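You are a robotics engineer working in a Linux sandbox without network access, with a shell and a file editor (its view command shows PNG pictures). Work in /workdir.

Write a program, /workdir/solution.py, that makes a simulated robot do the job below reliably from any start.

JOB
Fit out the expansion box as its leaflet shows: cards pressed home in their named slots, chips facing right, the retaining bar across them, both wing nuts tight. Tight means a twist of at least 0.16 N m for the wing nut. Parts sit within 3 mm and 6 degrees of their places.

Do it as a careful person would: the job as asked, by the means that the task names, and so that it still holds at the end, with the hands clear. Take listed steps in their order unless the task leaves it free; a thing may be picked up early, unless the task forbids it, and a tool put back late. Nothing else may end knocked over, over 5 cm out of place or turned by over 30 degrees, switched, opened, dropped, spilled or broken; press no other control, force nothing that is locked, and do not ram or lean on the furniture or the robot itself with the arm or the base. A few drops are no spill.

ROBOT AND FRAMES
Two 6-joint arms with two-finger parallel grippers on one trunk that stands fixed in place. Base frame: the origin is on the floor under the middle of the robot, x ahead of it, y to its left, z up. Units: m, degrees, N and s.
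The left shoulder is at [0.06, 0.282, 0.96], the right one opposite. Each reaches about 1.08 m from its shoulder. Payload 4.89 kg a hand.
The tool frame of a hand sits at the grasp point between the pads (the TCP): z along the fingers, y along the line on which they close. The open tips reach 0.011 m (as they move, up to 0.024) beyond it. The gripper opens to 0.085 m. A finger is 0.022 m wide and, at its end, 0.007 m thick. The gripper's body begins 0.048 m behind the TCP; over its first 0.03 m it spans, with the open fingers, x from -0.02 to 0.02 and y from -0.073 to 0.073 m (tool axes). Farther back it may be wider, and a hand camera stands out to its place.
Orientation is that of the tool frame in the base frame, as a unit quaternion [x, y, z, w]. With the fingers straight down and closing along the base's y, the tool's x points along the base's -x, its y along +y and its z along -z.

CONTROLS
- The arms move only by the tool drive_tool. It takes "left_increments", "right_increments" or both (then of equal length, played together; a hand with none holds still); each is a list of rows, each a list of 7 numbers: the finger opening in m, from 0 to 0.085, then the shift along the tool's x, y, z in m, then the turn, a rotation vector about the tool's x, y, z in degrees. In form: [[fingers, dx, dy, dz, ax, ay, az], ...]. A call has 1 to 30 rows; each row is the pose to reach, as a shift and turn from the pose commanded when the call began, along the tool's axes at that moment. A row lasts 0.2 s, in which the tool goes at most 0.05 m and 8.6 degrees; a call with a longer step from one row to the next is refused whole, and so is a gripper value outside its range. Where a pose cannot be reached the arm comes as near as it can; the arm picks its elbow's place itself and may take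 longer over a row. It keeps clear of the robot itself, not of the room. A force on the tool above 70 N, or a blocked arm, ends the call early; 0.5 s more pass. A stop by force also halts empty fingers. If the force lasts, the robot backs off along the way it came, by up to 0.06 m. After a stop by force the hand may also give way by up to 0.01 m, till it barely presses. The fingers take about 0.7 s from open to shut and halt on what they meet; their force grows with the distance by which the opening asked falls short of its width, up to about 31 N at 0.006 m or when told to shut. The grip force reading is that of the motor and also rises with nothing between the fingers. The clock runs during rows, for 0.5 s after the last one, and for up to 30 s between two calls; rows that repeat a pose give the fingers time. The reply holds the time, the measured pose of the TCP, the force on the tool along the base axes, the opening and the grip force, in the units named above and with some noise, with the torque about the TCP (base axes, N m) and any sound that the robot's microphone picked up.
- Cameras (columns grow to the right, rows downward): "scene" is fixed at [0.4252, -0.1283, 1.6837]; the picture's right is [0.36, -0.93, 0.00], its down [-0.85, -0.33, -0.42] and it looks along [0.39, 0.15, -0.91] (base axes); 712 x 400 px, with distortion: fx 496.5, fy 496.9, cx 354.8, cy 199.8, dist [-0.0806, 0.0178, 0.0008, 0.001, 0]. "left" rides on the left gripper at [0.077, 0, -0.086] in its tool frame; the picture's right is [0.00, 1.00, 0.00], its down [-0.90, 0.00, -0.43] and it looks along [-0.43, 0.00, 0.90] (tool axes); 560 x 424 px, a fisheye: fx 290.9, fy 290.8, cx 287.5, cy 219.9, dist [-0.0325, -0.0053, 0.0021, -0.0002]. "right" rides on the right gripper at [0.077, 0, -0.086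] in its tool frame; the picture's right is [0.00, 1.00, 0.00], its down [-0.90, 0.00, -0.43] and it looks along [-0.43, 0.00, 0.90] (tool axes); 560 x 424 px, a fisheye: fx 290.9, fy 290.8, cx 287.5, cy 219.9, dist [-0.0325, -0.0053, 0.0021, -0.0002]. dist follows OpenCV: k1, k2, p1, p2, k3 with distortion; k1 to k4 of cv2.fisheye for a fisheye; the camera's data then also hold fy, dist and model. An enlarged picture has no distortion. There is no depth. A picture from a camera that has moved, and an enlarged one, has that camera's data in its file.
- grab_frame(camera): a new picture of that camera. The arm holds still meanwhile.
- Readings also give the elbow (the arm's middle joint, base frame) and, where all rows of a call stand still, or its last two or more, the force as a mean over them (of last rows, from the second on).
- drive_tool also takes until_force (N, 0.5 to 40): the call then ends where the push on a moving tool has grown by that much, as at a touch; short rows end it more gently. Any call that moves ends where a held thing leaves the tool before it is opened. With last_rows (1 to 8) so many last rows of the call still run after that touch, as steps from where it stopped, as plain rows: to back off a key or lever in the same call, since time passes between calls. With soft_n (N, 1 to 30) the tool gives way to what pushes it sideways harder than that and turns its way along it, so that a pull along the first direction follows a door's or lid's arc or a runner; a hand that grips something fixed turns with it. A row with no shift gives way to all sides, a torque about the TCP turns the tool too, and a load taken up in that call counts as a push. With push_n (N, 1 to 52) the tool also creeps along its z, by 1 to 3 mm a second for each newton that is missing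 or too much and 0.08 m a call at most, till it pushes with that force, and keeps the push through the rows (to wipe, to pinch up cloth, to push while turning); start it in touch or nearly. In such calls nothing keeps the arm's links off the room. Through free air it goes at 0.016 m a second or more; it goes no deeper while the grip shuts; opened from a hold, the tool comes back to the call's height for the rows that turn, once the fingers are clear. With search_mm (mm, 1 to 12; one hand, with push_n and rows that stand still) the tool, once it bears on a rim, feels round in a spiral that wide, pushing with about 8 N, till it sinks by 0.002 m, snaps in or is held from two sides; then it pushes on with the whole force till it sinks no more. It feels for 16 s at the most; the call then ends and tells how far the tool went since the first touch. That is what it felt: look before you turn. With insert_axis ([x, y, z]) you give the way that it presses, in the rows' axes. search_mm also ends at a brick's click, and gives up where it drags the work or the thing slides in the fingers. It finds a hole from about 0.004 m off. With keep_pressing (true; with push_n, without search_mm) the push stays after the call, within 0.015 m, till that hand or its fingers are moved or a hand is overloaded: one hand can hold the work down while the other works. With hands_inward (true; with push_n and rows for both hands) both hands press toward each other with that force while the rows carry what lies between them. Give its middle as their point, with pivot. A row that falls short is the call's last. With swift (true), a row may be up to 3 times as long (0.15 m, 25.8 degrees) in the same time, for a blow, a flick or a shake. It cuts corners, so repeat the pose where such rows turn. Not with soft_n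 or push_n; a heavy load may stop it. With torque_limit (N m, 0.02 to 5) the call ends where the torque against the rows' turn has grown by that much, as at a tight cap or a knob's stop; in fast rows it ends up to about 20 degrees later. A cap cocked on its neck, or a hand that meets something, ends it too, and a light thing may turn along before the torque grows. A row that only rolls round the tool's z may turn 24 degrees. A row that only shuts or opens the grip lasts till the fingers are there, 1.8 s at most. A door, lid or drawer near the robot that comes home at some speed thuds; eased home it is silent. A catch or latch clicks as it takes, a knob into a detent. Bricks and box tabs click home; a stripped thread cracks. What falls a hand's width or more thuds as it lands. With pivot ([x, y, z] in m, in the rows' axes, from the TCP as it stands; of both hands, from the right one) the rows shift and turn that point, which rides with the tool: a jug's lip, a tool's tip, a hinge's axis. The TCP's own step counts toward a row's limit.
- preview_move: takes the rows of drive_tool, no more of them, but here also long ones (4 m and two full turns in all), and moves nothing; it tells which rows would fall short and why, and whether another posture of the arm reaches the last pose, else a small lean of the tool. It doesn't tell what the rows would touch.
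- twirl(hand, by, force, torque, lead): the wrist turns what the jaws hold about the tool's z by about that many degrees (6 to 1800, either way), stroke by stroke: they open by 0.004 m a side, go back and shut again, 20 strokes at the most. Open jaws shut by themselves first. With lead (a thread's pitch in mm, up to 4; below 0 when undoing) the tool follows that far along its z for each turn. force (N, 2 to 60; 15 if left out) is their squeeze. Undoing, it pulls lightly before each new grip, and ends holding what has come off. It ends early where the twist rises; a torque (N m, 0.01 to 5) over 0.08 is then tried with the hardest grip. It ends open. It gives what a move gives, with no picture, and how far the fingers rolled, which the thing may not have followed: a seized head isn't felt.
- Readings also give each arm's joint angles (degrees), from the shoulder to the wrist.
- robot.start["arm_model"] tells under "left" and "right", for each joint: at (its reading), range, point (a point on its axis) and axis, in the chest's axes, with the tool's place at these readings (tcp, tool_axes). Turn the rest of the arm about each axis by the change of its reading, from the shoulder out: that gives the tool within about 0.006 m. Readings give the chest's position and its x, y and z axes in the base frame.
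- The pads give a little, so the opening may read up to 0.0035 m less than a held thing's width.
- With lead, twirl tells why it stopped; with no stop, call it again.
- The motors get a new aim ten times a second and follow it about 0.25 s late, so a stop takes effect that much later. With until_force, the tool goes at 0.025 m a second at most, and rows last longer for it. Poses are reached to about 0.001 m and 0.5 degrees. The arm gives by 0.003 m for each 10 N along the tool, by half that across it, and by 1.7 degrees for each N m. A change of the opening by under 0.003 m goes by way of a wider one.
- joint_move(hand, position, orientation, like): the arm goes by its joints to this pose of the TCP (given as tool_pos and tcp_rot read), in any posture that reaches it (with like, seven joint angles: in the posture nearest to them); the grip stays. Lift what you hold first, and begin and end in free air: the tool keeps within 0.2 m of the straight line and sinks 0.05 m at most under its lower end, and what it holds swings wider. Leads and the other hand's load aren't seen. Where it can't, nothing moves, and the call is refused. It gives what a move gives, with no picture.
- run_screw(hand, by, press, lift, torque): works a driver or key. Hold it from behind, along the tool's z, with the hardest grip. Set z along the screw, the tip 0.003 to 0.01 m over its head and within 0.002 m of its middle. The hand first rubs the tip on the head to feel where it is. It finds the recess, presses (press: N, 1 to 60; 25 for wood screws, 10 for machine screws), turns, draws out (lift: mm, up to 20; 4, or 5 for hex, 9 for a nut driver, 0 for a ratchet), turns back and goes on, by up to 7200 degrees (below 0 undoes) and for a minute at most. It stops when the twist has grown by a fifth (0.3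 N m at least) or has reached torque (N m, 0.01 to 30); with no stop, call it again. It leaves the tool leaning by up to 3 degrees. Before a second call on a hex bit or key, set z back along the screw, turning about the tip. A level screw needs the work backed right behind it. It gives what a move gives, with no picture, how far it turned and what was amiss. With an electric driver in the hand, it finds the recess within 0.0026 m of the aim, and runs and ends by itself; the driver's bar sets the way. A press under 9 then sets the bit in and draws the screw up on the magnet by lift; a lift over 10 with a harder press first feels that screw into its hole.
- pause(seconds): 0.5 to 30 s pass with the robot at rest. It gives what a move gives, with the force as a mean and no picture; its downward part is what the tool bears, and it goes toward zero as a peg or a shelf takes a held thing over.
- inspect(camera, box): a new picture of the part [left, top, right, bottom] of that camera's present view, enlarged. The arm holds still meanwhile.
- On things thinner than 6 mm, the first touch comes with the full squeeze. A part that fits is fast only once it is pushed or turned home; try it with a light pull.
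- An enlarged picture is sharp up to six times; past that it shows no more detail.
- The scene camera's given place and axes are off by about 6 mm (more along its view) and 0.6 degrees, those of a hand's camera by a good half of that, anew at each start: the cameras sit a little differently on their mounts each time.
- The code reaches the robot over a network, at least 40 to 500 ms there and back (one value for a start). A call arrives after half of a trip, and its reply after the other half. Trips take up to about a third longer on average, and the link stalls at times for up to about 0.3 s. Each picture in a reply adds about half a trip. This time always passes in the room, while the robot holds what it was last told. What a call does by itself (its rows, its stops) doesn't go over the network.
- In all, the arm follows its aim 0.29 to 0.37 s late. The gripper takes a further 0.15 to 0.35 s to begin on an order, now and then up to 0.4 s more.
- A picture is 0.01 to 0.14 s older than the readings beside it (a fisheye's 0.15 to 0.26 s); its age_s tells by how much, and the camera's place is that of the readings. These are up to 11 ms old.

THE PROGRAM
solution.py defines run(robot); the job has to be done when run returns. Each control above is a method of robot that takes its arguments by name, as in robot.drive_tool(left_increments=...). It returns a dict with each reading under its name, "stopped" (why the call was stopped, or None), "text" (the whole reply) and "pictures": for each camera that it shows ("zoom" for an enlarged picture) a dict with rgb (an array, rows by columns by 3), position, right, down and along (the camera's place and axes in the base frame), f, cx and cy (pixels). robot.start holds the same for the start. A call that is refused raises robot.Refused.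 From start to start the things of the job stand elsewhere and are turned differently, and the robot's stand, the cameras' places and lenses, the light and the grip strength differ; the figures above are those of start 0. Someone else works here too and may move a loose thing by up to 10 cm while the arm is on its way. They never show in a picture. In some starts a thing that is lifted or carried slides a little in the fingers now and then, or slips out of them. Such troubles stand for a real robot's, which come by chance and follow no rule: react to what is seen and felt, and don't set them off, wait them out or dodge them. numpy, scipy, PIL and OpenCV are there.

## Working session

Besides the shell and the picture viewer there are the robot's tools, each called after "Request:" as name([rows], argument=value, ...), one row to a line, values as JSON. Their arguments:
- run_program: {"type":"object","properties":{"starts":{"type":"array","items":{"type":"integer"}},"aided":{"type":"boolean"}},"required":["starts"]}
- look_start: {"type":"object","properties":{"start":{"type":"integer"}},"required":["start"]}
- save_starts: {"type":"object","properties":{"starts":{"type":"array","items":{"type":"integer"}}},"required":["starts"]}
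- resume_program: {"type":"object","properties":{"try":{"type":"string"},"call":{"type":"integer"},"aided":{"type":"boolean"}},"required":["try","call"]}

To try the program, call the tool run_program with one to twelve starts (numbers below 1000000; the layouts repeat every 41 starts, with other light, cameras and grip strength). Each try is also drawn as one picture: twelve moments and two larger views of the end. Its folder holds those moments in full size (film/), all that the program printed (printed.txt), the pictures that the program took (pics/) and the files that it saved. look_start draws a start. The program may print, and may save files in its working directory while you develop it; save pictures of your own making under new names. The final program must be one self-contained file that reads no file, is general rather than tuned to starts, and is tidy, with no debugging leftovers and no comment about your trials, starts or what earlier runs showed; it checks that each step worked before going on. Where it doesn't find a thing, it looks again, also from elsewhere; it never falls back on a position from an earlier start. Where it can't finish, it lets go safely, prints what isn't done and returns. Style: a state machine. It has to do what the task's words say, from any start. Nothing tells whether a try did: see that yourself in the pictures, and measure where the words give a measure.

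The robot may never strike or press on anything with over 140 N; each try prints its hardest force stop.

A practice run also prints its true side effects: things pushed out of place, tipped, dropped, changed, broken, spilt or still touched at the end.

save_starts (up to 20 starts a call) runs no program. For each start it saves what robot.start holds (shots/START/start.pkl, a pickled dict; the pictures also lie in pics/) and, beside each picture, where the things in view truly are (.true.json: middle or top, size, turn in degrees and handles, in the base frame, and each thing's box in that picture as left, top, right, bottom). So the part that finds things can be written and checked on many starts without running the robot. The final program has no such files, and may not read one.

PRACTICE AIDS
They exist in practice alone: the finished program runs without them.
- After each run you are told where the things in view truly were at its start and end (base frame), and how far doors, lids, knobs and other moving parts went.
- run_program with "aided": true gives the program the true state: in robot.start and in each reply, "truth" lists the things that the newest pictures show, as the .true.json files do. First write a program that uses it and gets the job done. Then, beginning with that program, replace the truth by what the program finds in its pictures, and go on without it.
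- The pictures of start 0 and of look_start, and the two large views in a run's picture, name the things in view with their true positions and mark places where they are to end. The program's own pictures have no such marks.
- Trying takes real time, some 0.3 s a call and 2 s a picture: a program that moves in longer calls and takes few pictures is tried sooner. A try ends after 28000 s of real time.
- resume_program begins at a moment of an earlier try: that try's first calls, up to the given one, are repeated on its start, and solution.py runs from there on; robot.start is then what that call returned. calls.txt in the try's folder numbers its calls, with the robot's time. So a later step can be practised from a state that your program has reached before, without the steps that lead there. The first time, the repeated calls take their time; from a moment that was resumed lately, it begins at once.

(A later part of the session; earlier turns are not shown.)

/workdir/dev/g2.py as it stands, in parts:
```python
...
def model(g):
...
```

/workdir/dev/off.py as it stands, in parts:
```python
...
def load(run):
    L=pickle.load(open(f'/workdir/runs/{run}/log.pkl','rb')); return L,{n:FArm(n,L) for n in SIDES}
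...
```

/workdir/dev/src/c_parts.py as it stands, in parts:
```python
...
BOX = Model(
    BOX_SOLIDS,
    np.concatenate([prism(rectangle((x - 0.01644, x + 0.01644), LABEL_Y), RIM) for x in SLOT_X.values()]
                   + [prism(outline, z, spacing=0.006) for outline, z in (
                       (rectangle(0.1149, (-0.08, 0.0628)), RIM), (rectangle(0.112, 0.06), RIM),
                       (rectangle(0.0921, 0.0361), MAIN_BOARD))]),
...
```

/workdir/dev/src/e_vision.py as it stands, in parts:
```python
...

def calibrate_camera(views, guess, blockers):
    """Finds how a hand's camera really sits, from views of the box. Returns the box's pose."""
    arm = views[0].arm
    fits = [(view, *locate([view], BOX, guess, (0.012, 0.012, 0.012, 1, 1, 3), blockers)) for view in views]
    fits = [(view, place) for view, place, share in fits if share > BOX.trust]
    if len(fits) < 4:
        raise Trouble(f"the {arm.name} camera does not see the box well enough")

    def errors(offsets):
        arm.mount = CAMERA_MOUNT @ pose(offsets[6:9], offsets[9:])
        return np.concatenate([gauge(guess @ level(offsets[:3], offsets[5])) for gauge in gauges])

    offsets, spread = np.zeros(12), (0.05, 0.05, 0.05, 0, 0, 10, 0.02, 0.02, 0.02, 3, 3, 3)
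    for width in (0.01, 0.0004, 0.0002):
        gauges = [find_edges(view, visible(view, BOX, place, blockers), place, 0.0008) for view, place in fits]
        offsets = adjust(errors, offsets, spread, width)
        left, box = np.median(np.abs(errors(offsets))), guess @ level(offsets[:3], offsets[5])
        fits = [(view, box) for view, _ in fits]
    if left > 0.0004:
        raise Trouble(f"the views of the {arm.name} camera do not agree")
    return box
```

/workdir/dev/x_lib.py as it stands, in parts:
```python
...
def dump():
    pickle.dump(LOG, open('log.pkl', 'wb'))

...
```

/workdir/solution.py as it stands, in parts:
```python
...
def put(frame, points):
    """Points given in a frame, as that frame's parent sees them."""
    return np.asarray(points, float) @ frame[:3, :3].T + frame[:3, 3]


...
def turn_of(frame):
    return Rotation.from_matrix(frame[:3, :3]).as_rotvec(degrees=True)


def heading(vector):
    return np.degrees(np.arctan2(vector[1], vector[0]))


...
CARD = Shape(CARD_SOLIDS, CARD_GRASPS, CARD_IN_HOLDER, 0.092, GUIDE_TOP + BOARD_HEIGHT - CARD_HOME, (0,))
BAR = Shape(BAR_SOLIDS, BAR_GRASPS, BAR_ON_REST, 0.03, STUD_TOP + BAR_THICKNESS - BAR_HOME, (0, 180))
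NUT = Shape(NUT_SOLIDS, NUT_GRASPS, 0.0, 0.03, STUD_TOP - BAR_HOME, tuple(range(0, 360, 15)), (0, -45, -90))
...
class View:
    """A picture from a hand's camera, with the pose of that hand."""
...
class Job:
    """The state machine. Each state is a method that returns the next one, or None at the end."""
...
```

```bash
cd /workdir; cat dev/src/j_job.py; cat dev/old/z_truth.py; cat dev/off.py
```

```text
# -------------------------------------------------------------------------------------- the job

TIGHT = 0.24            # N m, measured at rest; the job asks for 0.16
STRADDLE = 0.015        # opening with which the pads clear the hub and push the wings
AROUND = 0.044          # opening with which they pass round the wings
STROKE = 104.0          # how far the wrist turns to each side of its middle
WING_PLAY = 28.0        # how far the wings lag behind the fingers that push them
NUDGES = [(0, 0), (0, 0), (0, 1), (0, -1), (1, 0), (-1, 0)]    # ways to shift the aim after so many misses
TRIES = 12


class Job(Planner):
    """The state machine. Each state is a method that returns the next one, or None at the end."""

    def __init__(self, robot):
        super().__init__(robot)
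        self.first_views = [View(arm, arm.lens) for arm in self.arms]
        self.part = self.parts[0]
        self.tries = 0

    def run(self):
        state = self.find_box
        while state:
            try:
                state = state()
            except Trouble as trouble:
                print(trouble)
                state = self.recover

    def find_box(self):
        sightings = sorted((option for view in self.first_views for option in hunt_box(view)[:1]),
                           key=lambda option: option[0])
        points = [place[:3, 3] for _, place in sightings] + [0.75 * direction(yaw) for yaw in (0, 40, -40)]
        self.arm = self.nearest_arm(points[0])
        self.park(self.other(self.arm))
        for point in points:
            self.box = self.box_near(np.r_[point[:2], TABLE_HEIGHT + RIM])
            if self.box is not None:
                return self.survey
        raise Trouble("the box is not to be found")

    def survey(self):
        self.park(self.other(self.arm))
        self.measure_leaflet(self.arm, 0.55 - 0.04 * (self.tries % 3))
        for arm in (self.arm, self.other(self.arm)):
            if norm(self.box[:3, 3] - arm.shoulder) < 1.0:
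                self.calibrate(arm)
        return self.find_part

    def next_part(self):
        self.part.done, self.tries = True, 0
        print(f"the {self.part.name} is in place")
        self.part = next((part for part in self.parts if not part.done), None)
        return self.find_part if self.part else self.finish

    def find_part(self):
        part = self.part
        part.pose = self.search(part)
        if part.origin is None:
            part.origin = part.pose
            self.stands += [(part.pose, part.shape.stand)] if len(part.shape.stand) else []
        return self.pick

    def take(self, arm, grasp):
        """Closes in on the part, looks at it once more and grips it."""
        part = self.part
        self.travel(arm, shifted(part.pose @ grasp.tool, UP * 0.04), grasp.opening)
        seen = self.measure(arm, part, part.pose, (0.004, 0.004, 0.0005, 0.3, 0.5, 6 if part.shape is NUT else 2))
        if seen is None:
            raise Trouble(f"the {part.name} is not where it was")
        part.pose = seen
        over = shifted(part.pose @ grasp.tool, UP * 0.025)
        arm.settle(over, UP * tip_depth(grasp.opening))
        part.failed.append(grasp)
        if not arm.feel(-UP * 0.025):
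            raise Trouble(f"the fingers met something on the way to the {part.name}")
        arm.grip(0)
        if abs(arm.width - grasp.width) > 0.003:
            arm.grip(grasp.opening)
            raise Trouble(f"the fingers did not close on the {part.name}")
        part.failed.pop()
        arm.load, arm.held = part, inv(grasp.tool)

    def pick(self):
        arm, grasp = self.choose_grasp(self.part)
        self.take(self.calibrate(arm), grasp)
        arm.shift(UP * 0.024, step=0.008, rest=0)
        arm.shift(UP * (self.part.shape.lift - 0.024), step=0.025, rest=0)
        return self.carry

    def hand_over(self):
        """The other hand takes the card by its side, so that this one can take a new grip."""
        arm, card = self.arm, self.part
        helper = self.other(arm)
        toward = -45 * helper.side
        places = [level((0.63, 0.1 * arm.side, 1.12), toward + turn) for turn in (90, -90)]
        self.travel(arm, min((place @ inv(arm.held) for place in places), key=lambda t: abs(arm.posture(t).roll)))
        self.measure_held(arm)
        card.pose = arm.tool @ arm.held
        edge = -np.sign(card.pose[:3, 1] @ direction(toward))
        vice = card.pose @ tool_pose((0, 0.055 * edge, -0.05), -90 * edge, 90, 0.004)
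        self.travel(helper, vice @ pose((0, 0, -0.1)), 0.035)
        helper.come_to_rest()
        if not helper.feel(vice[:3, 3] - helper.aim[:3, 3], step=0.005):
            raise Trouble(f"the {helper.name} hand met something on the way to the {card.name}")
        helper.grip(0)
        helper.load, helper.held = card, inv(helper.tool) @ card.pose
        self.let_go(arm)
        return self.take_back

    def take_back(self):
        arm, card = self.arm, self.part
        helper, low = self.other(arm), self.obstacles()
        seats = [(self.best_seat(arm, card, inv(grasp.tool), grasp.width, low), grasp) for grasp in card.shape.grasps]
        options = [(seat[0] - grasp.cost, grasp) for seat, grasp in seats if seat]
        if not options:
            raise Trouble(f"the {arm.name} hand does not reach the slot of the {card.name}")
        self.take(arm, max(options, key=lambda option: option[0])[1])
        helper.load = None
        helper.grip(0.035)
        helper.move(helper.aim @ pose((0, 0, -0.1)), step=0.02, rest=0)
        self.park(helper)
        return self.carry

    def carry(self):
        """Brings the part to just over its place, measuring both the box and the part as it is held."""
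        arm, part = self.arm, self.part
        option = self.best_seat(arm, part, arm.held, arm.width, self.obstacles())
        if option is None:
            return self.hand_over if part.shape is CARD else self.give_up
        nudge = np.multiply(NUDGES[part.misses % len(NUDGES)], 0.0009)
        seat = pose((*nudge, 0)) @ inv(self.box) @ option[1]
        over = shifted(self.box @ seat @ inv(arm.held), UP * (part.shape.entry + 0.02))
        self.travel(arm, self.raised(over, arm.width, arm.cargo()))
        if not self.measure_box(arm):
            raise Trouble("the box has moved")
        for _ in range(4):
            planned = arm.cargo()
            self.measure_held(arm)
            tool = shifted(self.box @ seat @ inv(arm.held), UP * (part.shape.entry + 0.005))
            nose = put(arm.held, UP * part.shape.solids[:, 0, 2].min())
            steady = np.abs(arm.cargo() - planned).max() < 0.0012
            near = norm(put(tool, nose) - put(arm.tool, nose)) < 0.003
            if not near:
                arm.move(shifted(tool, UP * (arm.aim[2, 3] - tool[2, 3])), tool, step=0.015, rest=1)
            arm.settle(tool, nose)
            if near and steady:
                break
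        return {CARD: self.press_card, BAR: self.lower_bar, NUT: self.start_nut}[part.shape]

    def height_left(self):
        """How far the held part still is above its place."""
        return (self.arm.tool @ self.arm.held - self.box @ self.part.seat)[2, 3]

    def missed(self, reason):
        self.part.misses += 1
        return Trouble(f"the {self.part.name} {reason}")

    def let_go(self, arm, extra=0.008):
        arm.load, place = None, arm.tool @ arm.held
        arm.grip(arm.width + extra)
        arm.shift(UP * 0.04, step=0.015)
        return place

    def press_card(self):
        arm, card = self.arm, self.part
        arm.heard = ""
        arm.feel(UP * (0.013 - self.height_left()), force=10)
        if self.height_left() > 0.03:
            raise self.missed("missed its guides")
        for force in (12, 12):
            arm.shift(-UP * (self.height_left() + 0.012), step=0.003, rest=1, until_force=force)
            if arm.heard:
                break
        if self.height_left() > 0.005 and not arm.heard:
            raise self.missed("does not go home")
        card.pose = self.let_go(arm)
        return self.check_seat

    def lower_bar(self):
        arm, bar = self.arm, self.part
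        arm.feel(UP * (0.001 - self.height_left()), step=0.003)
        arm.shift(UP * 0.001, rest=1)
        self.measure_held(arm)
        ends = put(arm.tool @ arm.held, [(x, 0, 0) for x in POST_X])[:, 2] - self.table - BAR_HOME
        if ends.max() > BAR.entry - 0.004:
            raise self.missed("missed a stud")
        bar.pose = self.let_go(arm)
        return self.check_seat

    def check_seat(self):
        part = self.part
        seat = self.box @ part.seat
        seat = min((seat @ level((0, 0, 0), yaw) for yaw in part.shape.turns), key=lambda s: norm(s - part.pose))
        seen = self.measure(self.arm, part, shifted(seat, UP * 0.003), (0.0015, 0.0015, 0.008, 1, 1, 0.5))
        if seen is not None:
            part.pose = seen
        if seen is None or norm((seen - seat)[:3, 3]) > 0.0027:
            raise self.missed("does not sit in its place")
        part.seated = True
        return self.next_part

    def start_nut(self):
        """Turns the nut onto its thread, and makes sure with a light pull before letting go."""
        arm, nut = self.arm, self.part
        arm.shift(-UP * 0.012, step=0.002, rest=0, until_force=2.5)
        arm.shift(-UP * 0.0012, rest=1)
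        axis = (arm.tool @ arm.held)[:3, 3]
        arm.move(*(turned(arm.aim, axis, UP * yaw) for yaw in np.linspace(0, NUT.sweep[-1], 13)[1:]))
        arm.shift(UP * 0.004, step=0.002, rest=3)
        if arm.force[2] > -1.5:
            raise self.missed("did not take its thread")
        arm.shift(-UP * 0.003, rest=1)
        nut.pose = self.let_go(arm)
        nut.seated = True
        return self.run_nut_down

    def run_nut_down(self):
        """Pushes the wings round, half a turn at a stroke, until the nut bears and then is tight."""
        nut = self.part
        point = put(self.box, nut.seat[:3, 3]) + UP * 0.003
        options = [option for arm in self.arms for option in self.spinners(arm, point)]
        if not options:
            raise Trouble(f"no hand reaches the {nut.name}")
        arm = self.calibrate(max(options, key=lambda option: option[0])[1])
        self.look_at(arm, point, 0.18)
        self.measure_box(arm)
        point = put(self.box, nut.seat[:3, 3]) + UP * 0.003
        seen = self.measure(arm, nut, level(point, heading(nut.pose[:3, 0])), (0.0015, 0.0015, 0.005, 0, 0, 90))
        if seen is None or norm((seen[:3, 3] - point)[:2]) > 0.003:
            nut.seated = False
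            raise Trouble(f"the {nut.name} is not on its stud")
        nut.pose = seen
        middle = max(self.spinners(arm, point), key=lambda option: option[0])[2]
        wings = heading(middle[:3, 0]) - heading(seen[:3, 0])
        roll = (wings + STROKE) % 180 - STROKE
        target = middle @ level((0, 0, 0), roll)
        self.travel(arm, shifted(target, UP * 0.03), AROUND)
        arm.settle(shifted(target, UP * 0.03), UP * tip_depth(STRADDLE))
        if not arm.feel(-UP * 0.03):
            raise Trouble(f"the fingers met the {nut.name}")
        for _ in range(20):
            arm.grip(STRADDLE)
            if arm.width > STRADDLE + 0.004:
                raise Trouble(f"the fingers are askew on the {nut.name}")
            tight = arm.roll(STROKE - roll, torque_limit=0.12) and self.tighten(arm)
            arm.grip(AROUND)
            if tight:
                arm.shift(UP * 0.04)
                return self.next_part
            reached = turn_of(inv(middle) @ arm.aim)[2]
            roll = (reached - WING_PLAY + STROKE + 2) % 180 - STROKE - 2
            arm.roll(roll - reached, middle @ level((0, 0, 0), roll))
        raise Trouble(f"the {nut.name} does not come tight")

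    def twist(self, arm):
        """The twist that the fingers put on the nut, once it has come to rest."""
        readings = []
        for seconds in (1.5, 0.5, 0.5, 0.5, 0.5):
            arm.wait(seconds)
            readings.append(-arm.moment @ arm.tool[:3, 2])
        return np.mean(readings)

    def tighten(self, arm):
        """Turns on in small steps while the nut bears. Returns whether it is tight."""
        for attempt in range(12):
            twist = self.twist(arm)
            if twist >= TIGHT:
                print(f"the {self.part.name} is tight at {twist:.2f} N m")
                return True
            step = np.clip((TIGHT - twist) * 80, 4, 12)
            if twist < 0.05 and attempt > 2 or arm.posture(arm.aim).roll + step > ROLL_RANGE:
                break
            arm.drive([arm.aim @ level((0, 0, 0), step * share) for share in (0.25, 0.5, 0.75, 1)])
        return False

    def recover(self):
        self.tries += 1
        for arm in self.arms:
            if arm.load and arm.width < 0.001:
                arm.load.pose, arm.load = arm.tool @ arm.held, None
        if self.tries > TRIES or self.part is None:
            return self.give_up if self.tries < TRIES + 4 else None
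        if self.box is None:
            return self.find_box
        if not any(arm.calibrated for arm in self.arms):
            return self.survey
        if self.arm.load:
            return self.carry
        if self.other(self.arm).load:
            return self.take_back
        return self.run_nut_down if self.part.seated else self.find_part

    def give_up(self):
        """Puts down what is still in a hand, as near as can be to where it came from."""
        for arm in self.arms:
            if arm.load:
                self.use(arm)
                back = self.raised(arm.load.origin @ inv(arm.held), arm.width, arm.cargo())
                self.travel(arm, self.drawn_in(arm, back, LEAST_SLACK, 0.012))
                arm.feel(-UP * (put(arm.aim, arm.cargo())[:, 2].min() - self.table + 0.005))
                self.let_go(arm)
        return self.finish

    def finish(self):
        for arm in self.arms:
            self.park(arm)


def run(robot):
    job = Job(robot)
    job.run()
    left = [part.name for part in job.parts if not part.done]
    print("not done: " + ", ".join(left) if left else "the expansion box is fitted out")


# ================= dev: truth in place of vision
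import pickle, traceback, time
np.set_printoptions(precision=4, suppress=True, linewidth=170)
TURN=False; LOG=[]; TR={}; CLOCK=[0,0]
class Spy:
    def __init__(s,r): s.r=r; s.start=r.start; s.Refused=r.Refused; s.take(r.start)
    def take(s,rep):
        CLOCK[0]=rep.get('time_s',CLOCK[0])
        if rep.get('truth') is not None:
            TR['now']=rep['truth']
            for t in rep['truth']:
                if t['name']=='wing nut': continue
                old=TR.get(t['name']); TR[t['name']]=t
            n=[t for t in rep['truth'] if t['name']=='wing nut']
            TR['nuts']=n
        if rep.get('stopped') and 'as much as was asked' not in rep['stopped'] and 'amount asked' not in rep['stopped']: print('   #',CLOCK,'stopped:',rep['stopped'])
        for l in rep['text'].splitlines():
            if 'short by' in l or 'out of reach' in l: print('   #',CLOCK,l,rep['left_joint angles'],rep['right_joint angles'])
            if l.startswith('heard') and l.strip() not in('heard: snap','heard: pop'): print('   #',CLOCK,l)
    def __getattr__(s,n):
        def f(**k):
            CLOCK[1]+=1; rep=getattr(s.r,n)(**k); s.take(rep); return rep
        return f
def tpose(t,shape):
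    c=np.array(t['centre'],float)
    z={CARD:t['foot_top_z'][1],BAR:c[2]+.004,NUT:t['foot_top_z'][0]}[shape]
    if shape is CARD: z=c[2]+.043
    return level((c[0],c[1],z),t['yaw'])
def tbox():
    t=TR['expansion box']; return level((*t['centre'][:2],.74),t['yaw'])@pose((0,.0085,0))
def tpart(part,near=None):
    if part.shape is NUT:
        ts=TR['nuts']
        if near is None: ts=[t for t in ts if t['centre'][2]<.85]
        else: ts=sorted(ts,key=lambda t:norm(t['centre']-near[:3,3]))
        return ts[0] if ts else None
    return TR.get(part.name)
def alike(T,guess,shape):
    if shape is CARD: return T
    return min((T,T@level((0,0,0),180)),key=lambda x:norm(x-guess))
def keep(view,tag,job):
    LOG.append(dict(tag=tag,part=job.part.name,hand=view.arm.name,pic={k:v for k,v in view.lens.items()},tool=view.arm.tool,width=view.arm.width,truth=TR['now'],clock=list(CLOCK),held=view.arm.held if view.arm.load else None))
class TJob(Job):
    def start(self):
        self.hands=(self.arms[0].tool[:3,3]+self.arms[1].tool[:3,3])/2
        return Job.start(self)
    def find_box(self):
        target=min((.75*direction(h)+UP*.8 for h in (0,-45,45)),key=lambda p:norm(p-self.hands))
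        arm=self.use(self.nearest_arm(target)); self.look_at(arm,target,.5,0,10); keep(arm.whole_view(),'search',self)
        c=tbox()[:3,3]
        for aside in (-.07,0,.07):
            self.look_at(arm,c+UP*.12+.1*direction(heading(c)),.55,0,30,aside); keep(arm.whole_view(),'tall',self)
        self.box=tbox(); t=TR.get('expansion box leaflet')
        if not t: t=dict(centre=put(level(c,round(heading(c)/45)*45),(.17,0,0)),yaw=round(heading(c)/45)*45-90)
        if t:
            g=np.stack(np.meshgrid(np.linspace(-.21,.21,15),np.linspace(0,1,10)),-1).reshape(-1,2)
            self.tall=put(level((*t['centre'][:2],.74),t['yaw']),np.c_[g[:,0],-.0525+.1*g[:,1],.298*g[:,1]])
        
        self.calibrate(arm)
        for t in (.3,-.3):
            p=c+t*direction(heading(c)+90); arm=self.use(self.nearest_arm(p)); self.look_at(arm,p,.4); keep(arm.whole_view(),'area',self)
        return self.find_part
    def calibrate(self,arm):
        for away,turn,lean in ((.26,0,0),(.25,70,0),(.27,45,25),(.27,-45,25),(.25,-70,0),(.2,0,-12)):
            self.look_at(arm,put(self.box,(0,0,RIM)),away,turn,lean); keep(arm.view(put(self.box,corners(BOX_SOLIDS[:2]))),'cal',self)
        arm.calibrated=True
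    def find_part(self):
        p=self.part
        for q in self.parts:
            if not q.seated and q.shape is not NUT and q.name in TR and q is not p: q.pose=tpose(TR[q.name],q.shape)
        guess=p.pose[:3,3] if p.pose is not None else np.array(tpart(p)['centre']) if tpart(p) else put(self.box,(0,0,0))+direction(heading(self.box[:3,3])+90)*.3
        guess=np.array([guess[0],guess[1],.76])
        arm=self.use(self.nearest_arm(guess))
        if self.tries or p.shape is NUT:
            self.look_at(arm,guess,.35); keep(arm.view([guess],.2),'find',self)
        t=tpart(p)
        
        if t is None or t['tilt']>8:
            print('GIVE UP',t); c=np.array(t['centre']) if t else guess
            self.look_at(arm,c,.25); keep(arm.view([c],.07),'lying',self); return self.next_part
        p.pose=tpose(t,p.shape)
        if not arm.calibrated: self.calibrate(arm)
        if p.shape is CARD:
            for side in (1,-1):
                self.look_at(arm,put(p.pose,(.055*side,0,0)),.2); keep(arm.view(put(p.pose,corners(CARD_SOLIDS))),'face',self)
        else:
            self.look_at(arm,p.pose[:3,3],.25); keep(arm.view(put(p.pose,corners(p.shape.solids)),.02),'near',self)
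        return self.pick
    def run_nut_down(self):
        if not TURN: return self.next_part
        return Job.run_nut_down(self)
    def measure(self,arm,part,guess):
        keep(arm.view(put(guess,corners(part.shape.solids))),'part',self); t=tpart(part,guess)
        if t is None: return None
        T=alike(tpose(t,part.shape),guess,part.shape)
        if norm((T-guess)[:3,3])>.003 or t['tilt']>3: print('   # moved',CLOCK,part.name,(T-guess)[:3,3],heading(T[:3,0])-heading(guess[:3,0]),t['tilt'])
        return T
    def measure_box(self,arm):
        keep(arm.view(put(self.box,corners(BOX_SOLIDS[:2]))),'box',self); b=tbox()
        if norm(b-self.box)>.002: print('   # box moved',b[:3,3]-self.box[:3,3])
        self.box=b
    def measure_held(self,arm):
        part=arm.load; guess=arm.tool@arm.held
        keep(arm.view(put(guess,corners(part.shape.solids))),'held',self); t=tpart(part,guess)
        d=np.array(t['centre'])-put(guess,(part.shape.solids[:,0].min(0)+part.shape.solids[:,1].max(0))/2)
        if norm(d)>.002 or t['tilt']>2: print('   # slid',CLOCK,part.name,arm.tool[:3,:3].T@d*1000,t['tilt'])
        if norm(d)>.0012: arm.held=inv(arm.tool)@shifted(guess,d)
        n=inv(self.grasp.tool); h=n.copy(); h[[0,2],3]=arm.held[[0,2],3]; arm.held=h
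def run(robot):
    job=TJob(Spy(robot)); state=job.start
    try:
        while state:
            if state.__name__ in('hand_over','finish'): print(CLOCK,state.__name__,job.part and job.part.name,job.arm.name)
            try: state=state()
            except Trouble as t: print('TROUBLE',CLOCK,t); state=job.recover
    except Exception: traceback.print_exc(file=__import__('sys').stdout)
    finally: pickle.dump(LOG,open('log.pkl','wb'))
"offline harness: load the sources, make Views out of logs"
import glob,os,pickle,types,time,sys
SRC=sorted(os.path.basename(p) for p in glob.glob('/workdir/dev/src/[a-k]_*.py'))
for n in SRC: exec(compile(open('/workdir/dev/src/'+n).read(),n,'exec'))
from PIL import Image, ImageDraw
from geo import stack
np.set_printoptions(precision=4,suppress=True,linewidth=170)
class FArm:
    def __init__(s,name,L):
        s.name=name; s.balance=np.float32([0.9, 0.96, 1.16])
        s.mount=CAMERA_MOUNT
def load(run):
    L=pickle.load(open(f'/workdir/runs/{run}/log.pkl','rb')); return L,{n:FArm(n,L) for n in SIDES}
def mk(e,arms):
    a=arms[e['hand']]; a.tool=e['tool']; a.width=e['width']; v=View(a,e['pic']); v.e=e; return v
def tr(e,name): return [t for t in e['truth'] if t['name']==name]
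def tbox(L,e=None):
    for x in ([e] if e else [])+L:
        t=tr(x,'expansion box')
        if t: return level((*t[0]['centre'][:2],.74),t[0]['yaw'])@pose((0,.0085,0))
def tpose(t,shape):
    c=np.array(t['centre'],float); return level(c+UP*{CARD:.043,BAR:.004,NUT:-.0083}[shape],t['yaw'])
def draw(v,pts,scale=1,label='',col='magenta',im=None):
    if im is None:
        im=Image.fromarray(np.clip(v.image,0,255).astype(np.uint8)); im=im.resize((int(im.width*scale),int(im.height*scale)),Image.LANCZOS)
    d=ImageDraw.Draw(im)
    if len(pts):
        for u in (v.pixels(pts)+.5)*scale: d.rectangle([u[0]-.6,u[1]-.6,u[0]+.4,u[1]+.4],fill=col)
    d.text((3,3),label,fill='cyan'); return im
RUNS=sorted(os.path.basename(os.path.dirname(p)) for p in glob.glob('/workdir/runs/02[45]_*/log.pkl'))

def loadc(run):
    L,arms=load(run); CAL=pickle.load(open('/workdir/dev/cal.pkl','rb')); B=None
    for h in SIDES:
        if (run,h) in CAL: arms[h].mount,B=CAL[run,h][:2]; arms[h].box=B
        if (run,h) in CAL and len(CAL[run,h])>2: arms[h].balance=CAL[run,h][2]
    return L,arms,B
```

```bash
cd /workdir; df -h . | tail -1; du -sh runs; ls runs | tail -20; R=$(ls -d runs/025* | head -1); ls $R; ls $R/pics | head; ls $R/pics | wc -l; head -20 $R/calls.txt | cut -c1-200; ls -la $R/log.pkl; python3 -c "
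import pickle,glob
L=pickle.load(open(sorted(glob.glob('/workdir/runs/025*/log.pkl'))[0],'rb'))
e=L[6]; print({k:(v.shape if hasattr(v,'shape') else v) for k,v in e['pic'].items()}); print(e['truth'][:3],e['clock'])"
```

```text
/dev/vda        252G  3.6G   78G   5% /
2.0G	runs
016_start2
016_start3
016_start5
016_start6
017_start1
018_start1
019_start1
020_start1
021_start1
022_start1
023_start1
024_start1
024_start7
024_start8
025_start1
025_start10
025_start11
025_start12
025_start8
025_start9
calls.txt
film
film.png
log.pkl
pics
printed.txt
solution.py
000_left.json
000_left.png
000_right.json
000_right.png
000_scene.json
000_scene.png
008_left.json
008_left.png
010_left.json
010_left.png
170
1 1.7 s drive_tool
2 5.1 s drive_tool
3 6.3 s drive_tool
4 8.5 s drive_tool
5 12.1 s drive_tool
6 12.5 s grab_frame
7 14.8 s drive_tool
8 15.1 s grab_frame
9 17.3 s drive_tool
10 17.6 s grab_frame
11 19.9 s drive_tool
12 20.3 s grab_frame
13 23.6 s drive_tool
14 23.9 s inspect
15 27.6 s drive_tool
16 27.9 s inspect
17 31.0 s drive_tool
18 31.4 s inspect
19 35.4 s drive_tool
20 35.7 s inspect
-rw-r--r-- 1 agent agent 75979340 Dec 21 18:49 runs/025_start1/log.pkl
{'position': (3,), 'right': (3,), 'down': (3,), 'along': (3,), 'f': 363.2, 'cx': 262.0, 'cy': 434.8, 'age_s': 0.196, 'rgb': (560, 560, 3)}
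[{'name': 'expansion box', 'centre': [0.841, -0.022, 0.8], 'size': [0.23, 0.143, 0.119], 'yaw': -85.0, 'tilt': 0, 'foot_top_z': [0.74, 0.859]}, {'name': 'retaining bar', 'centre': [0.84, 0.172, 0.759], 'size': [0.228, 0.02, 0.008], 'yaw': -11.0, 'tilt': 0, 'foot_top_z': [0.755, 0.763]}, {'name': 'memory card', 'centre': [0.797, -0.327, 0.788], 'size': [0.012, 0.11, 0.086], 'yaw': -93.0, 'tilt': 2, 'foot_top_z': [0.745, 0.831]}] [31.0, 18]
```

```bash
cd /workdir; rm -rf runs/00* runs/01* runs/020* runs/021* runs/022* runs/023*; cat > dev/z_dev.py <<'EOF'


# ================= dev: logging only
import pickle, traceback, time, sys, zlib
np.set_printoptions(precision=1, suppress=True, linewidth=200, floatmode='fixed')
LOG=[]; FITS=[]; TR={'now':[]}; CLOCK=[0,0]; JOB=[None]; VERBOSE=False; STOP=None; SKIP=()
def say(*a): print('   #',f'{CLOCK[0]:.0f}s c{CLOCK[1]}',*a)
class Spy:
    def __init__(s,r): s.r=r; s.start=r.start; s.Refused=r.Refused; s.take(r.start)
    def take(s,rep):
        CLOCK[0]=rep.get('time_s',CLOCK[0])
        if rep.get('truth') is not None: TR['now']=rep['truth']
        if rep.get('stopped') and 'as much as was asked' not in rep['stopped'] and 'amount asked' not in rep['stopped']: say('stopped:',rep['stopped'])
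        for l in rep['text'].splitlines():
            if 'short by' in l or 'out of reach' in l: say(l,rep['left_joint angles'],rep['right_joint angles'])
            if l.startswith('heard') and l.strip() not in('heard: snap','heard: pop'): say(l)
    def __getattr__(s,n):
        def f(**k):
            CLOCK[1]+=1; rep=getattr(s.r,n)(**k); s.take(rep); return rep
        return f
def chain():
    return [f.name for f in traceback.extract_stack() if f.name not in('<module>','run','_vinit','chain','_locate','<listcomp>','<genexpr>')][-6:]
_vi=View.__init__
def _vinit(self,arm,picture):
    _vi(self,arm,picture); j=JOB[0]; self.n=len(LOG); self.truth=TR['now']
    LOG.append(dict(tag=chain(),part=j and j.part and j.part.name,hand=arm.name,pic=dict(picture),tool=arm.tool,width=arm.width,truth=TR['now'],clock=list(CLOCK),
        held=arm.held if arm.load else None,mount=arm.mount,balance=arm.balance,box=j and j.box,backdrop=j and j.backdrop))
View.__init__=_vinit
def who(model):
    if model is BOX: return 'expansion box',None
    for p in JOB[0].parts:
        if p.model is model: return ('wing nut' if p.shape is NUT else p.name),p.shape
    return '?',None
def versus(name,shape,place,truth):
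    ts=[t for t in truth if t['name']==name]
    if not ts: return ''
    c=put(place,{None:(0,-.0085,.06),CARD:(0,0,-.043),BAR:(0,0,-.004),NUT:(0,0,.0083)}[shape])
    t=min(ts,key=lambda t:norm(c-t['centre'])); dy=(heading(place[:3,0])-t['yaw']+90)%180-90
    return f"err {(c-t['centre'])*1000} yaw {dy:.1f} tilt {np.degrees(np.arccos(np.clip(place[2,2],-1,1))):.1f}/{t['tilt']}", norm(c-t['centre'])>.0016 or abs(dy)>(4 if shape is NUT else 1.6)
_loc=locate
def _locate(views,model,guess,spread,blockers=()):
    place,share=_loc(views,model,guess,spread,blockers); name,shape=who(model); ch=chain()
    FITS.append(dict(views=[v.n for v in views],name=name,guess=guess,spread=spread,blockers=blockers,place=place,share=share,tag=ch,mount=views[0].arm.mount))
    if 'calibrate_camera' in ch: return place,share
    v=versus(name,shape,place,views[-1].truth); d=inv(guess)@place
    if VERBOSE or share<model.trust+.04 or v and v[1] and share>model.trust or norm(d[:3,3])>.004 and 'measure_held' in ch:
        say(f'fit{len(FITS)-1} v{views[-1].n}','/'.join(ch[-3:]),views[0].arm.name,name,f'share {share:.2f}','moved',d[:3,3]*1000,turn_of(d),v and v[0])
    return place,share
locate=_locate
def run(robot):
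    job=Job(Spy(robot)); JOB[0]=job; state=job.find_box; t0=time.time()
    for p in job.parts:
        if p.name in SKIP: p.done=True
    job.part=next(p for p in job.parts if not p.done)
    try:
        while state:
            if VERBOSE or state.__name__ not in('find_part','pick','carry','press_card','lower_bar','check_seat','next_part','start_nut','run_nut_down','recover'): say(state.__name__,job.part and job.part.name,job.arm.name)
            if STOP and STOP(job,state): break
            try: state=state()
            except Trouble as t: print('TROUBLE',CLOCK,state.__name__,t); state=job.recover
    except Exception: traceback.print_exc(file=sys.stdout)
    finally:
        print('left:',[p.name for p in job.parts if not p.done],CLOCK,len(LOG),'views',f'{time.time()-t0:.0f}s real')
        pickle.dump((LOG,FITS),open('log.pkl','wb'))
EOF
cat > dev/build.sh <<'EOF'
#!/bin/bash
# build.sh            -> the final file;  build.sh dev ['extra line'] -> with the logging tail
cd /workdir/dev/src
if [ -n "$1" ]; then cat [a-p]_*.py ../z_dev.py > /workdir/solution.py; echo "$2" >> /workdir/solution.py; else cat [a-p]_*.py > /workdir/solution.py; fi
python3 -m py_compile /workdir/solution.py && wc -l /workdir/solution.py
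EOF
dev/build.sh dev 'VERBOSE=True'; python3 -m pyflakes solution.py 2>&1 | head
```

```text
1590 /workdir/solution.py
python3.13: No module named pyflakes
```

Request:
run_program(starts=[0], aided=true)

```text
start 0: the program ran to its end; ended at 1134 s after 687 calls; force stops 0; side effects: none; picture: runs/026_start0/film.png
truly, at the start (base frame, m): expansion box middle [0.739, 0.086, 0.8], turned -97.0 degrees; retaining bar middle [0.744, 0.257, 0.759], turned 5.0 degrees; memory card middle [0.787, -0.206, 0.788], turned -70.0 degrees; video card middle [0.75, -0.103, 0.788], turned 110.0 degrees; sound card middle [0.799, -0.24, 0.788], turned -70.0 degrees; disk card middle [0.763, -0.139, 0.788], turned -70.0 degrees; printer card middle [0.774, -0.17, 0.788], turned 110.0 degrees; wing nut middle [0.706, 0.346, 0.748], turned -75.0 degrees; wing nut middle [0.763, 0.357, 0.748], turned 61.0 degrees; bar rest middle [0.744, 0.257, 0.747], turned -85.0 degrees; card holder middle [0.775, -0.171, 0.752], turned -70.0 degrees
truly, at the end (base frame, m): expansion box middle [0.739, 0.086, 0.8], turned -97.0 degrees; retaining bar middle [0.746, 0.086, 0.849], turned -97.0 degrees; memory card middle [0.756, 0.156, 0.801], turned -97.0 degrees; video card middle [0.751, 0.121, 0.801], turned -97.0 degrees; sound card middle [0.747, 0.085, 0.801], turned -97.0 degrees; disk card middle [0.743, 0.049, 0.801], turned -97.0 degrees; printer card middle [0.738, 0.013, 0.801], turned -97.0 degrees; wing nut middle [0.76, 0.188, 0.861], turned -93.0 degrees; wing nut middle [0.734, -0.018, 0.861], turned 52.0 degrees; folded club t-shirt middle [0.482, 0.688, 0.771], turned -89.0 degrees; folded club t-shirt middle [0.485, 0.692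, 0.75], turned -91.0 degrees; microswitch middle [0.533, -0.59, 0.745], turned 70.0 degrees; microswitch middle [0.524, -0.659, 0.745], turned -165.0 degrees
/carry/measure_box left expansion box share 0.85 moved [-0.0 -0.4 -0.0] [ 0.0  0.0 -0.1] err [-0.5 -0.2 -0.1] yaw -0.0 tilt 0.0/0
   # 610s c393 fit70 v95 carry/measure_held/measure left wing nut share 1.00 moved [-0.2 -0.5  0.3] [-0.0  1.6  0.3] err [ 0.4  0.4 -0.4] yaw 0.0 tilt 1.4/2
   # 625s c404 fit71 v96 carry/measure_held/measure left wing nut share 0.99 moved [-0.1  0.1  0.1] [ 0.0  0.5 -0.3] err [-0.1  0.4  0.1] yaw -0.3 tilt 0.8/1
   # 634s c411 start_nut left wing nut left
   # 648s c418 run_nut_down left wing nut left
   # 652s c421 fit72 v97 _run_code/run_nut_down/measure_box left expansion box share 0.75 moved [-0.2  0.0  0.0] [0.0 0.0 0.1] err [-0.5  0.0 -0.1] yaw 0.1 tilt 0.0/0
   # 652s c422 fit73 v98 _run_code/run_nut_down/measure left wing nut share 0.98 moved [-0.0  0.1  2.2] [ 0.0  0.0 -0.5] err [-0.6  0.3 -0.5] yaw 0.0 tilt 0.0/0
the left wing nut is tight at 0.26 N m
   # 848s c528 next_part left wing nut left
the left wing nut is in place
   # 848s c528 find_part right wing nut left
   # 858s c534 fit74 v100 find_part/search/examine_nut left wing nut share 0.98 moved [-0.0 -0.0  0.0] [0.0 0.0 0.3] err [-0.1  0.2  0.2] yaw -0.6 tilt 0.0/0
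   # 858s c534 pick right wing nut left
   # 867s c537 fit75 v101 pick/take/measure left wing nut share 0.99 moved [ 0.1 -0.1 -0.0] [-0.0 -0.0 -0.0] err [0.0 0.2 0.2] yaw -0.6 tilt 0.0/0
   # 883s c548 carry right wing nut left
   # 890s c551 fit76 v102 _run_code/carry/measure_box left expansion box share 0.93 moved [-0.1  0.5 -0.1] [ 0.0  0.0 -0.0] err [ 0.1  0.1 -0.2] yaw 0.0 tilt 0.0/0
   # 890s c552 fit77 v103 carry/measure_held/measure left wing nut share 1.00 moved [0.3 0.3 0.4] [-0.1 -0.5 -0.6] err [ 0.0  0.5 -0.3] yaw -0.5 tilt 0.8/1
   # 902s c561 fit78 v104 carry/measure_held/measure left wing nut share 1.00 moved [0.0 0.1 0.1] [ 0.1 -0.1 -0.0] err [-0.4 -0.1  0.0] yaw 0.2 tilt 0.2/0
   # 902s c561 start_nut right wing nut left
   # 916s c568 run_nut_down right wing nut left
   # 920s c571 fit79 v105 _run_code/run_nut_down/measure_box left expansion box share 0.84 moved [ 0.1 -0.0 -0.1] [ 0.0  0.0 -0.1] err [ 0.0  0.0 -0.2] yaw -0.1 tilt 0.0/0
   # 920s c572 fit80 v106 _run_code/run_nut_down/measure left wing nut share 0.96 moved [-0.1 -0.0  2.4] [0.0 0.0 0.2] err [ 0.5 -0.3 -0.5] yaw 0.2 tilt 0.0/0
the right wing nut is tight at 0.28 N m
   # 1129s c686 next_part right wing nut left
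the right wing nut is in place
   # 1129s c686 finish None left
left: [] [1134.1, 687] 107 views 857s real
```

```bash
cd /workdir; cut -c1-210 runs/026_start0/printed.txt | head -130
```

```text
   # 0s c0 find_box memory card left
   # 9s c5 survey memory card left
   # 89s c52 find_part memory card right
   # 104s c61 fit12 v20 find_part/search/examine_card right memory card share 0.92 moved [-0.2  0.0 -0.1] [-0.1 -0.7  0.1] err [ 0.5 -0.7 -0.2] yaw -0.4 tilt 0.7/2
   # 104s c61 pick memory card right
   # 109s c64 fit13 v21 pick/take/measure right memory card share 0.99 moved [-0.1 -0.3 -0.2] [ 0.0  0.5 -0.2] err [ 0.1 -0.3 -0.5] yaw -0.6 tilt 1.2/2
   # 125s c75 carry memory card right
   # 130s c78 fit14 v22 _run_code/carry/measure_box right expansion box share 0.90 moved [-0.2 -0.0  0.1] [ 0.0  0.0 -0.0] err [ 0.0  0.2 -0.2] yaw -0.0 tilt 0.0/0
   # 132s c80 fit15 v23 carry/measure_held/measure left memory card share 0.71 moved [ 0.2 -1.7  1.1] [-0.2  0.1 -0.3] err [-1.4  0.4 -0.0] yaw -0.2 tilt 0.2/0
   # 132s c81 fit16 v24 carry/measure_held/measure right memory card share 0.94 moved [-0.4 -0.2  0.9] [-0.0  0.3  0.1] err [ 0.2  0.9 -0.3] yaw 0.1 tilt 0.3/0
   # 148s c92 fit17 v25 carry/measure_held/measure left memory card share 0.70 moved [ 1.8 -0.2 -0.7] [-0.1  0.1 -0.1] err [-0.6 -1.0 -1.1] yaw -0.0 tilt 0.4/0
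   # 148s c93 fit18 v26 carry/measure_held/measure right memory card share 0.95 moved [-0.0  0.2  0.0] [-0.0 -0.1 -0.1] err [-0.1  0.6 -0.4] yaw 0.1 tilt 0.4/0
   # 154s c97 press_card memory card right
   # 163s c101 check_seat memory card right
   # 164s c103 fit19 v27 _run_code/check_seat/measure right memory card share 0.97 moved [-0.1  0.2 -3.9] [ 0.3 -0.0 -0.3] err [ 0.7  0.6 -1.1] yaw -0.4 tilt 0.3/0
   # 164s c103 next_part memory card right
the memory card is in place
   # 164s c103 find_part video card right
   # 178s c112 fit20 v30 find_part/search/examine_card right video card share 0.82 moved [0.4 0.0 0.4] [-0.2  2.1  0.2] err [ 0.3  0.1 -0.6] yaw -0.4 tilt 2.1/2
   # 178s c112 pick video card right
   # 190s c116 fit21 v31 pick/take/measure left video card share 1.00 moved [0.1 0.2 0.1] [-0.0 -0.4 -0.0] err [ 0.0  0.3 -0.5] yaw -0.4 tilt 1.7/2
   # 206s c127 carry video card left
   # 214s c130 fit22 v32 _run_code/carry/measure_box left expansion box share 0.90 moved [ 0.1 -0.2  0.0] [0.0 0.0 0.0] err [-0.2  0.0 -0.2] yaw 0.0 tilt 0.0/0
   # 216s c132 fit23 v33 carry/measure_held/measure right video card share 0.73 moved [-1.7  2.5 -1.9] [ 0.3 -0.2 -0.4] err [ 2.9  1.5 -1.5] yaw -0.3 tilt 0.8/1
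   # 216s c133 fit24 v34 carry/measure_held/measure left video card share 0.97 moved [-0.2 -0.0 -1.3] [ 0.0 -0.1 -0.1] err [ 0.2  0.4 -0.9] yaw -0.0 tilt 0.7/1
   # 231s c144 fit25 v35 carry/measure_held/measure right video card share 0.68 moved [0.5 1.5 0.4] [-0.0 -0.2 -0.2] err [ 1.9 -0.5 -0.2] yaw -0.2 tilt 0.4/0
   # 231s c145 fit26 v36 carry/measure_held/measure left video card share 0.95 moved [-0.0  0.0 -0.1] [-0.0 -0.0  0.1] err [ 0.4  0.3 -0.7] yaw 0.0 tilt 0.4/0
   # 241s c152 press_card video card left
   # 249s c156 check_seat video card left
   # 250s c158 fit27 v37 _run_code/check_seat/measure left video card share 1.00 moved [-0.0 -0.0 -2.5] [-0.0 -0.3  0.0] err [-0.4 -0.4  0.3] yaw 0.0 tilt 0.3/0
   # 250s c158 next_part video card left
the video card is in place
   # 250s c158 find_part sound card left
   # 263s c167 fit28 v40 find_part/search/examine_card left sound card share 0.84 moved [-0.4  0.2  0.1] [-0.3 -1.3 -0.1] err [ 0.2 -0.7 -0.3] yaw -0.5 tilt 1.3/2
   # 267s c170 fit29 v41 find_part/search/examine_card left sound card share 0.90 moved [-0.2 -0.2 -0.2] [ 0.1 -0.1  0.1] err [ 0.3 -0.7 -0.5] yaw -0.4 tilt 1.4/2
   # 271s c173 fit30 v42 find_part/search/examine_card left sound card share 0.93 moved [-0.1 -0.3 -0.1] [ 0.3 -0.2 -0.1] err [ 0.4 -0.7 -0.6] yaw -0.5 tilt 1.5/2
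   # 279s c179 fit31 v44 find_part/search/examine_card left sound card share 0.22 moved [-0.5  0.8  0.9] [ 0.9  1.0 -2.1] err [-32.7  -1.1   0.5] yaw -0.7 tilt 1.3/2
   # 299s c189 fit32 v47 find_part/search/examine_card right sound card share 0.87 moved [-0.0  0.0  0.7] [ 0.1 -1.2 -0.1] err [ 0.5 -0.6 -0.3] yaw -0.5 tilt 1.2/2
   # 299s c189 pick sound card right
   # 303s c192 fit33 v48 pick/take/measure right sound card share 0.96 moved [-0.1 -0.2 -0.1] [ 0.0  0.2 -0.1] err [ 0.2 -0.4 -0.5] yaw -0.6 tilt 1.4/2
   # 313s c198 carry sound card right
   # 318s c201 fit34 v49 _run_code/carry/measure_box right expansion box share 0.91 moved [-0.1  0.4 -0.1] [ 0.0  0.0 -0.0] err [ 0.2  0.1 -0.3] yaw -0.0 tilt 0.0/0
   # 320s c203 fit35 v50 carry/measure_held/measure left sound card share 0.62 moved [ 2.4 -2.3 -1.5] [-0.0 -0.1  0.5] err [-0.3 -2.0 -0.4] yaw 0.7 tilt 0.3/1
   # 320s c204 fit36 v51 carry/measure_held/measure right sound card share 0.93 moved [-0.5 -1.6 -1.4] [-0.2 -0.2 -0.1] err [ 0.5  0.8 -0.3] yaw 0.2 tilt 0.5/1
   # 335s c215 fit37 v52 carry/measure_held/measure left sound card share 0.91 moved [ 1.8 -0.1  0.1] [-0.1 -0.2 -0.0] err [-0.7 -1.2 -0.4] yaw -0.4 tilt 0.1/0
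   # 335s c216 fit38 v53 carry/measure_held/measure right sound card share 0.98 moved [ 0.0  0.0 -0.1] [-0.0 -0.1 -0.1] err [-0.3  0.7 -0.5] yaw -0.5 tilt 0.1/0
   # 342s c220 press_card sound card right
   # 350s c224 check_seat sound card right
   # 351s c226 fit39 v54 _run_code/check_seat/measure right sound card share 0.99 moved [-0.1 -0.4 -2.3] [-0.1 -0.2  0.0] err [0.1 0.1 0.4] yaw 0.0 tilt 0.3/0
   # 351s c226 next_part sound card right
the sound card is in place
   # 351s c226 find_part disk card right
   # 367s c235 fit40 v57 find_part/search/examine_card right disk card share 0.83 moved [ 0.0 -0.1  0.2] [-0.2 -1.0  0.3] err [-0.0 -0.1  0.1] yaw -0.4 tilt 1.0/2
   # 367s c235 pick disk card right
   # 371s c238 fit41 v58 pick/take/measure right disk card share 0.96 moved [-0.2 -0.1 -0.3] [-0.0  0.4 -0.1] err [-0.2  0.2 -0.2] yaw -0.5 tilt 1.4/2
   # 382s c244 carry disk card right
   # 386s c247 fit42 v59 _run_code/carry/measure_box right expansion box share 0.92 moved [ 0.5 -0.0 -0.1] [ 0.0  0.0 -0.0] err [ 0.1 -0.4 -0.4] yaw -0.0 tilt 0.0/0
   # 386s c248 fit43 v60 carry/measure_held/measure left disk card share 0.71 moved [ 3.4 -0.1 -2.0] [-0.2  0.2  0.2] err [ 0.6 -3.2 -1.2] yaw 0.3 tilt 0.6/1
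   # 386s c249 fit44 v61 carry/measure_held/measure right disk card share 0.93 moved [-0.3 -0.6 -0.8] [-0.0 -0.0 -0.2] err [0.5 0.4 0.0] yaw -0.1 tilt 0.4/1
   # 397s c256 fit45 v62 carry/measure_held/measure left disk card share 0.78 moved [ 1.9 -0.5 -0.2] [ 0.2 -0.2  0.1] err [-0.9 -1.5 -0.5] yaw 0.0 tilt 0.4/0
   # 397s c257 fit46 v63 carry/measure_held/measure right disk card share 0.94 moved [-0.1  0.2 -0.3] [-0.0 -0.1  0.1] err [ 0.0  0.4 -0.6] yaw 0.0 tilt 0.4/0
   # 397s c257 press_card disk card right
   # 406s c261 check_seat disk card right
   # 408s c263 fit47 v64 _run_code/check_seat/measure right disk card share 1.00 moved [-0.2 -0.6 -2.3] [ 0.3 -0.1 -0.0] err [-0.3  0.1  0.3] yaw -0.1 tilt 0.3/0
   # 408s c263 next_part disk card right
the disk card is in place
   # 408s c263 find_part printer card right
   # 422s c272 fit48 v67 find_part/search/examine_card right printer card share 0.84 moved [ 0.3 -0.2  0.5] [-0.1  1.5  0.0] err [ 0.2 -0.1  0.1] yaw -0.5 tilt 1.5/2
   # 422s c272 pick printer card right
   # 426s c275 fit49 v68 pick/take/measure right printer card share 0.98 moved [-0.0  0.0 -0.2] [0.1 0.2 0.0] err [ 0.2 -0.3 -0.1] yaw -0.5 tilt 1.7/2
   # 442s c286 carry printer card right
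   # 450s c289 fit50 v69 _run_code/carry/measure_box right expansion box share 0.86 moved [-0.2 -0.0  0.1] [ 0.0  0.0 -0.0] err [ 0.1 -0.1 -0.2] yaw -0.0 tilt 0.0/0
   # 450s c290 fit51 v70 carry/measure_held/measure left printer card share 0.65 moved [ 2.6 -1.5 -0.5] [-0.1  0.0 -0.1] err [ 0.1 -2.2 -0.9] yaw -0.4 tilt 0.4/0
   # 450s c291 fit52 v71 carry/measure_held/measure right printer card share 0.86 moved [ 0.3 -1.6  0.3] [-0.2  0.1 -0.1] err [ 0.2  0.1 -0.1] yaw -0.4 tilt 0.5/0
   # 458s c296 fit53 v72 carry/measure_held/measure left printer card share 0.78 moved [ 2.9  0.6 -1.4] [ 0.4 -0.1  0.2] err [ 0.4 -3.1 -1.3] yaw 0.3 tilt 0.4/0
   # 458s c297 fit54 v73 carry/measure_held/measure right printer card share 0.85 moved [ 0.1 -0.0  0.2] [ 0.0  0.0 -0.1] err [ 0.1 -0.2  0.2] yaw 0.0 tilt 0.5/0
   # 462s c299 press_card printer card right
   # 470s c303 check_seat printer card right
   # 471s c305 fit55 v74 _run_code/check_seat/measure right printer card share 0.94 moved [ 0.6  0.5 -2.2] [-0.1  0.3  0.0] err [ 0.1 -0.1  0.5] yaw -0.0 tilt 0.3/0
   # 471s c305 next_part printer card right
the printer card is in place
   # 471s c305 find_part retaining bar right
   # 485s c312 fit56 v76 search/examine_bar/measure left retaining bar share 0.95 moved [ 0.3 -0.0  0.4] [-0.6  0.0 -0.2] err [0.2 0.1 0.3] yaw -0.6 tilt 0.6/0
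   # 485s c312 pick retaining bar left
TROUBLE [485.2, 312] pick no hand can grasp the retaining bar
   # 485s c312 recover retaining bar left
   # 485s c312 find_part retaining bar left
   # 494s c318 fit57 v78 search/examine_bar/measure left retaining bar share 0.94 moved [ 0.0 -0.2  0.5] [-0.6  0.0 -0.1] err [0.2 0.4 0.1] yaw -0.6 tilt 0.6/0
   # 494s c318 pick retaining bar left
TROUBLE [494.3, 318] pick no hand can grasp the retaining bar
   # 494s c318 recover retaining bar left
   # 494s c318 find_part retaining bar left
   # 504s c324 fit58 v80 search/examine_bar/measure left retaining bar share 0.95 moved [-0.0 -0.2  1.1] [-0.5  0.0 -0.0] err [0.1 0.2 0.2] yaw -0.6 tilt 0.5/0
   # 504s c324 pick retaining bar left
TROUBLE [503.7, 324] pick no hand can grasp the retaining bar
   # 504s c324 recover retaining bar left
   # 504s c324 find_part retaining bar left
   # 513s c330 fit59 v82 search/examine_bar/measure left retaining bar share 0.95 moved [0.0 0.1 0.0] [-0.6  0.2 -0.1] err [0.2 0.3 0.4] yaw -0.6 tilt 0.6/0
   # 513s c330 pick retaining bar left
TROUBLE [513.0, 330] pick no hand can grasp the retaining bar
   # 513s c330 recover retaining bar left
   # 513s c330 find_part retaining bar left
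   # 522s c336 fit60 v84 search/examine_bar/measure left retaining bar share 0.96 moved [-0.0  0.4  0.8] [-0.6  0.0  0.0] err [0.3 0.6 0.3] yaw -0.6 tilt 0.6/0
   # 522s c336 pick retaining bar left
   # 528s c339 fit61 v85 pick/take/measure left retaining bar share 0.91 moved [ 0.1  0.1 -0.1] [0.0 0.1 0.0] err [0.4 0.7 0.2] yaw -0.6 tilt 0.6/0
   # 544s c350 carry retaining bar left
   # 550s c353 fit62 v86 _run_code/carry/measure_box left expansion box share 0.94 moved [ 0.1 -0.2  0.1] [0.0 0.0 0.1] err [-0.1 -0.2 -0.1] yaw 0.0 tilt 0.0/0
   # 550s c354 fit63 v87 carry/measure_held/measure left retaining bar share 0.97 moved [ 0.4  0.3 -1.1] [ 0.0 -0.1 -0.0] err [-0.3 -1.3  1.2] yaw -0.0 tilt 0.5/1
   # 562s c363 fit64 v88 carry/measure_held/measure left retaining bar share 0.94 moved [ 0.1 -0.1  0.3] [ 0.1 -0.1  0.0] err [-0.1 -1.2  0.9] yaw 0.4 tilt 0.2/1
   # 562s c363 lower_bar retaining bar left
   # 570s c368 fit65 v89 lower_bar/measure_held/measure left retaining bar share 0.96 moved [ 0.0  0.2 -0.1] [ 0.0 -0.0 -0.2] err [-0.0 -1.6  1.4] yaw 0.2 tilt 0.1/1
   # 574s c370 check_seat retaining bar left
   # 575s c372 fit66 v90 _run_code/check_seat/measure left retaining bar share 0.96 moved [-0.4 -0.3 -3.3] [0.0 0.2 0.2] err [ 0.1  0.2 -0.4] yaw 0.2 tilt 0.2/0
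   # 575s c372 next_part retaining bar left
the retaining bar is in place
   # 575s c372 find_part left wing nut left
   # 584s c378 fit67 v92 find_part/search/examine_nut left wing nut share 0.96 moved [-0.0 -0.0 -0.0] [0.0 0.0 0.2] err [ 0.2 -0.1  0.2] yaw 0.2 tilt 0.0/0
   # 584s c378 pick left wing nut left
   # 592s c381 fit68 v93 pick/take/measure left wing nut share 0.99 moved [ 0.4 -0.3  0.0] [ 0.0 -0.0 -0.0] err [0.4 0.3 0.2] yaw 0.2 tilt 0.0/0
   # 605s c389 carry left wing nut left
   # 610s c392 fit69 v94 _run_code/carry/measure_box left expansion box share 0.85 moved [-0.0 -0.4 -0.0] [ 0.0  0.0 -0.1] err [-0.5 -0.2 -0.1] yaw -0.0 tilt 0.0/0
   # 610s c393 fit70 v95 carry/measure_held/measure left wing nut share 1.00 moved [-0.2 -0.5  0.3] [-0.0  1.6  0.3] err [ 0.4  0.4 -0.4] yaw 0.0 tilt 1.4/2
   # 625s c404 fit71 v96 carry/measure_held/measure left wing nut share 0.99 moved [-0.1  0.1  0.1] [ 0.0  0.5 -0.3] err [-0.1  0.4  0.1] yaw -0.3 tilt 0.8/1
   # 634s c411 start_nut left wing nut left
   # 648s c418 run_nut_down left wing nut left
   # 652s c421 fit72 v97 _run_code/run_nut_down/measure_box left expansion box share 0.75 moved [-0.2  0.0  0.0] [0.0 0.0 0.1] err [-0.5  0.0 -0.1] yaw 0.1 tilt 0.0/0
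   # 652s c422 fit73 v98 _run_code/run_nut_down/measure left wing nut share 0.98 moved [-0.0  0.1  2.2] [ 0.0  0.0 -0.5] err [-0.6  0.3 -0.5] yaw 0.0 tilt 0.0/0
the left wing nut is tight at 0.26 N m
   # 848s c528 next_part left wing nut left
the left wing nut is in place
```

View /workdir/runs/026_start0/film.png

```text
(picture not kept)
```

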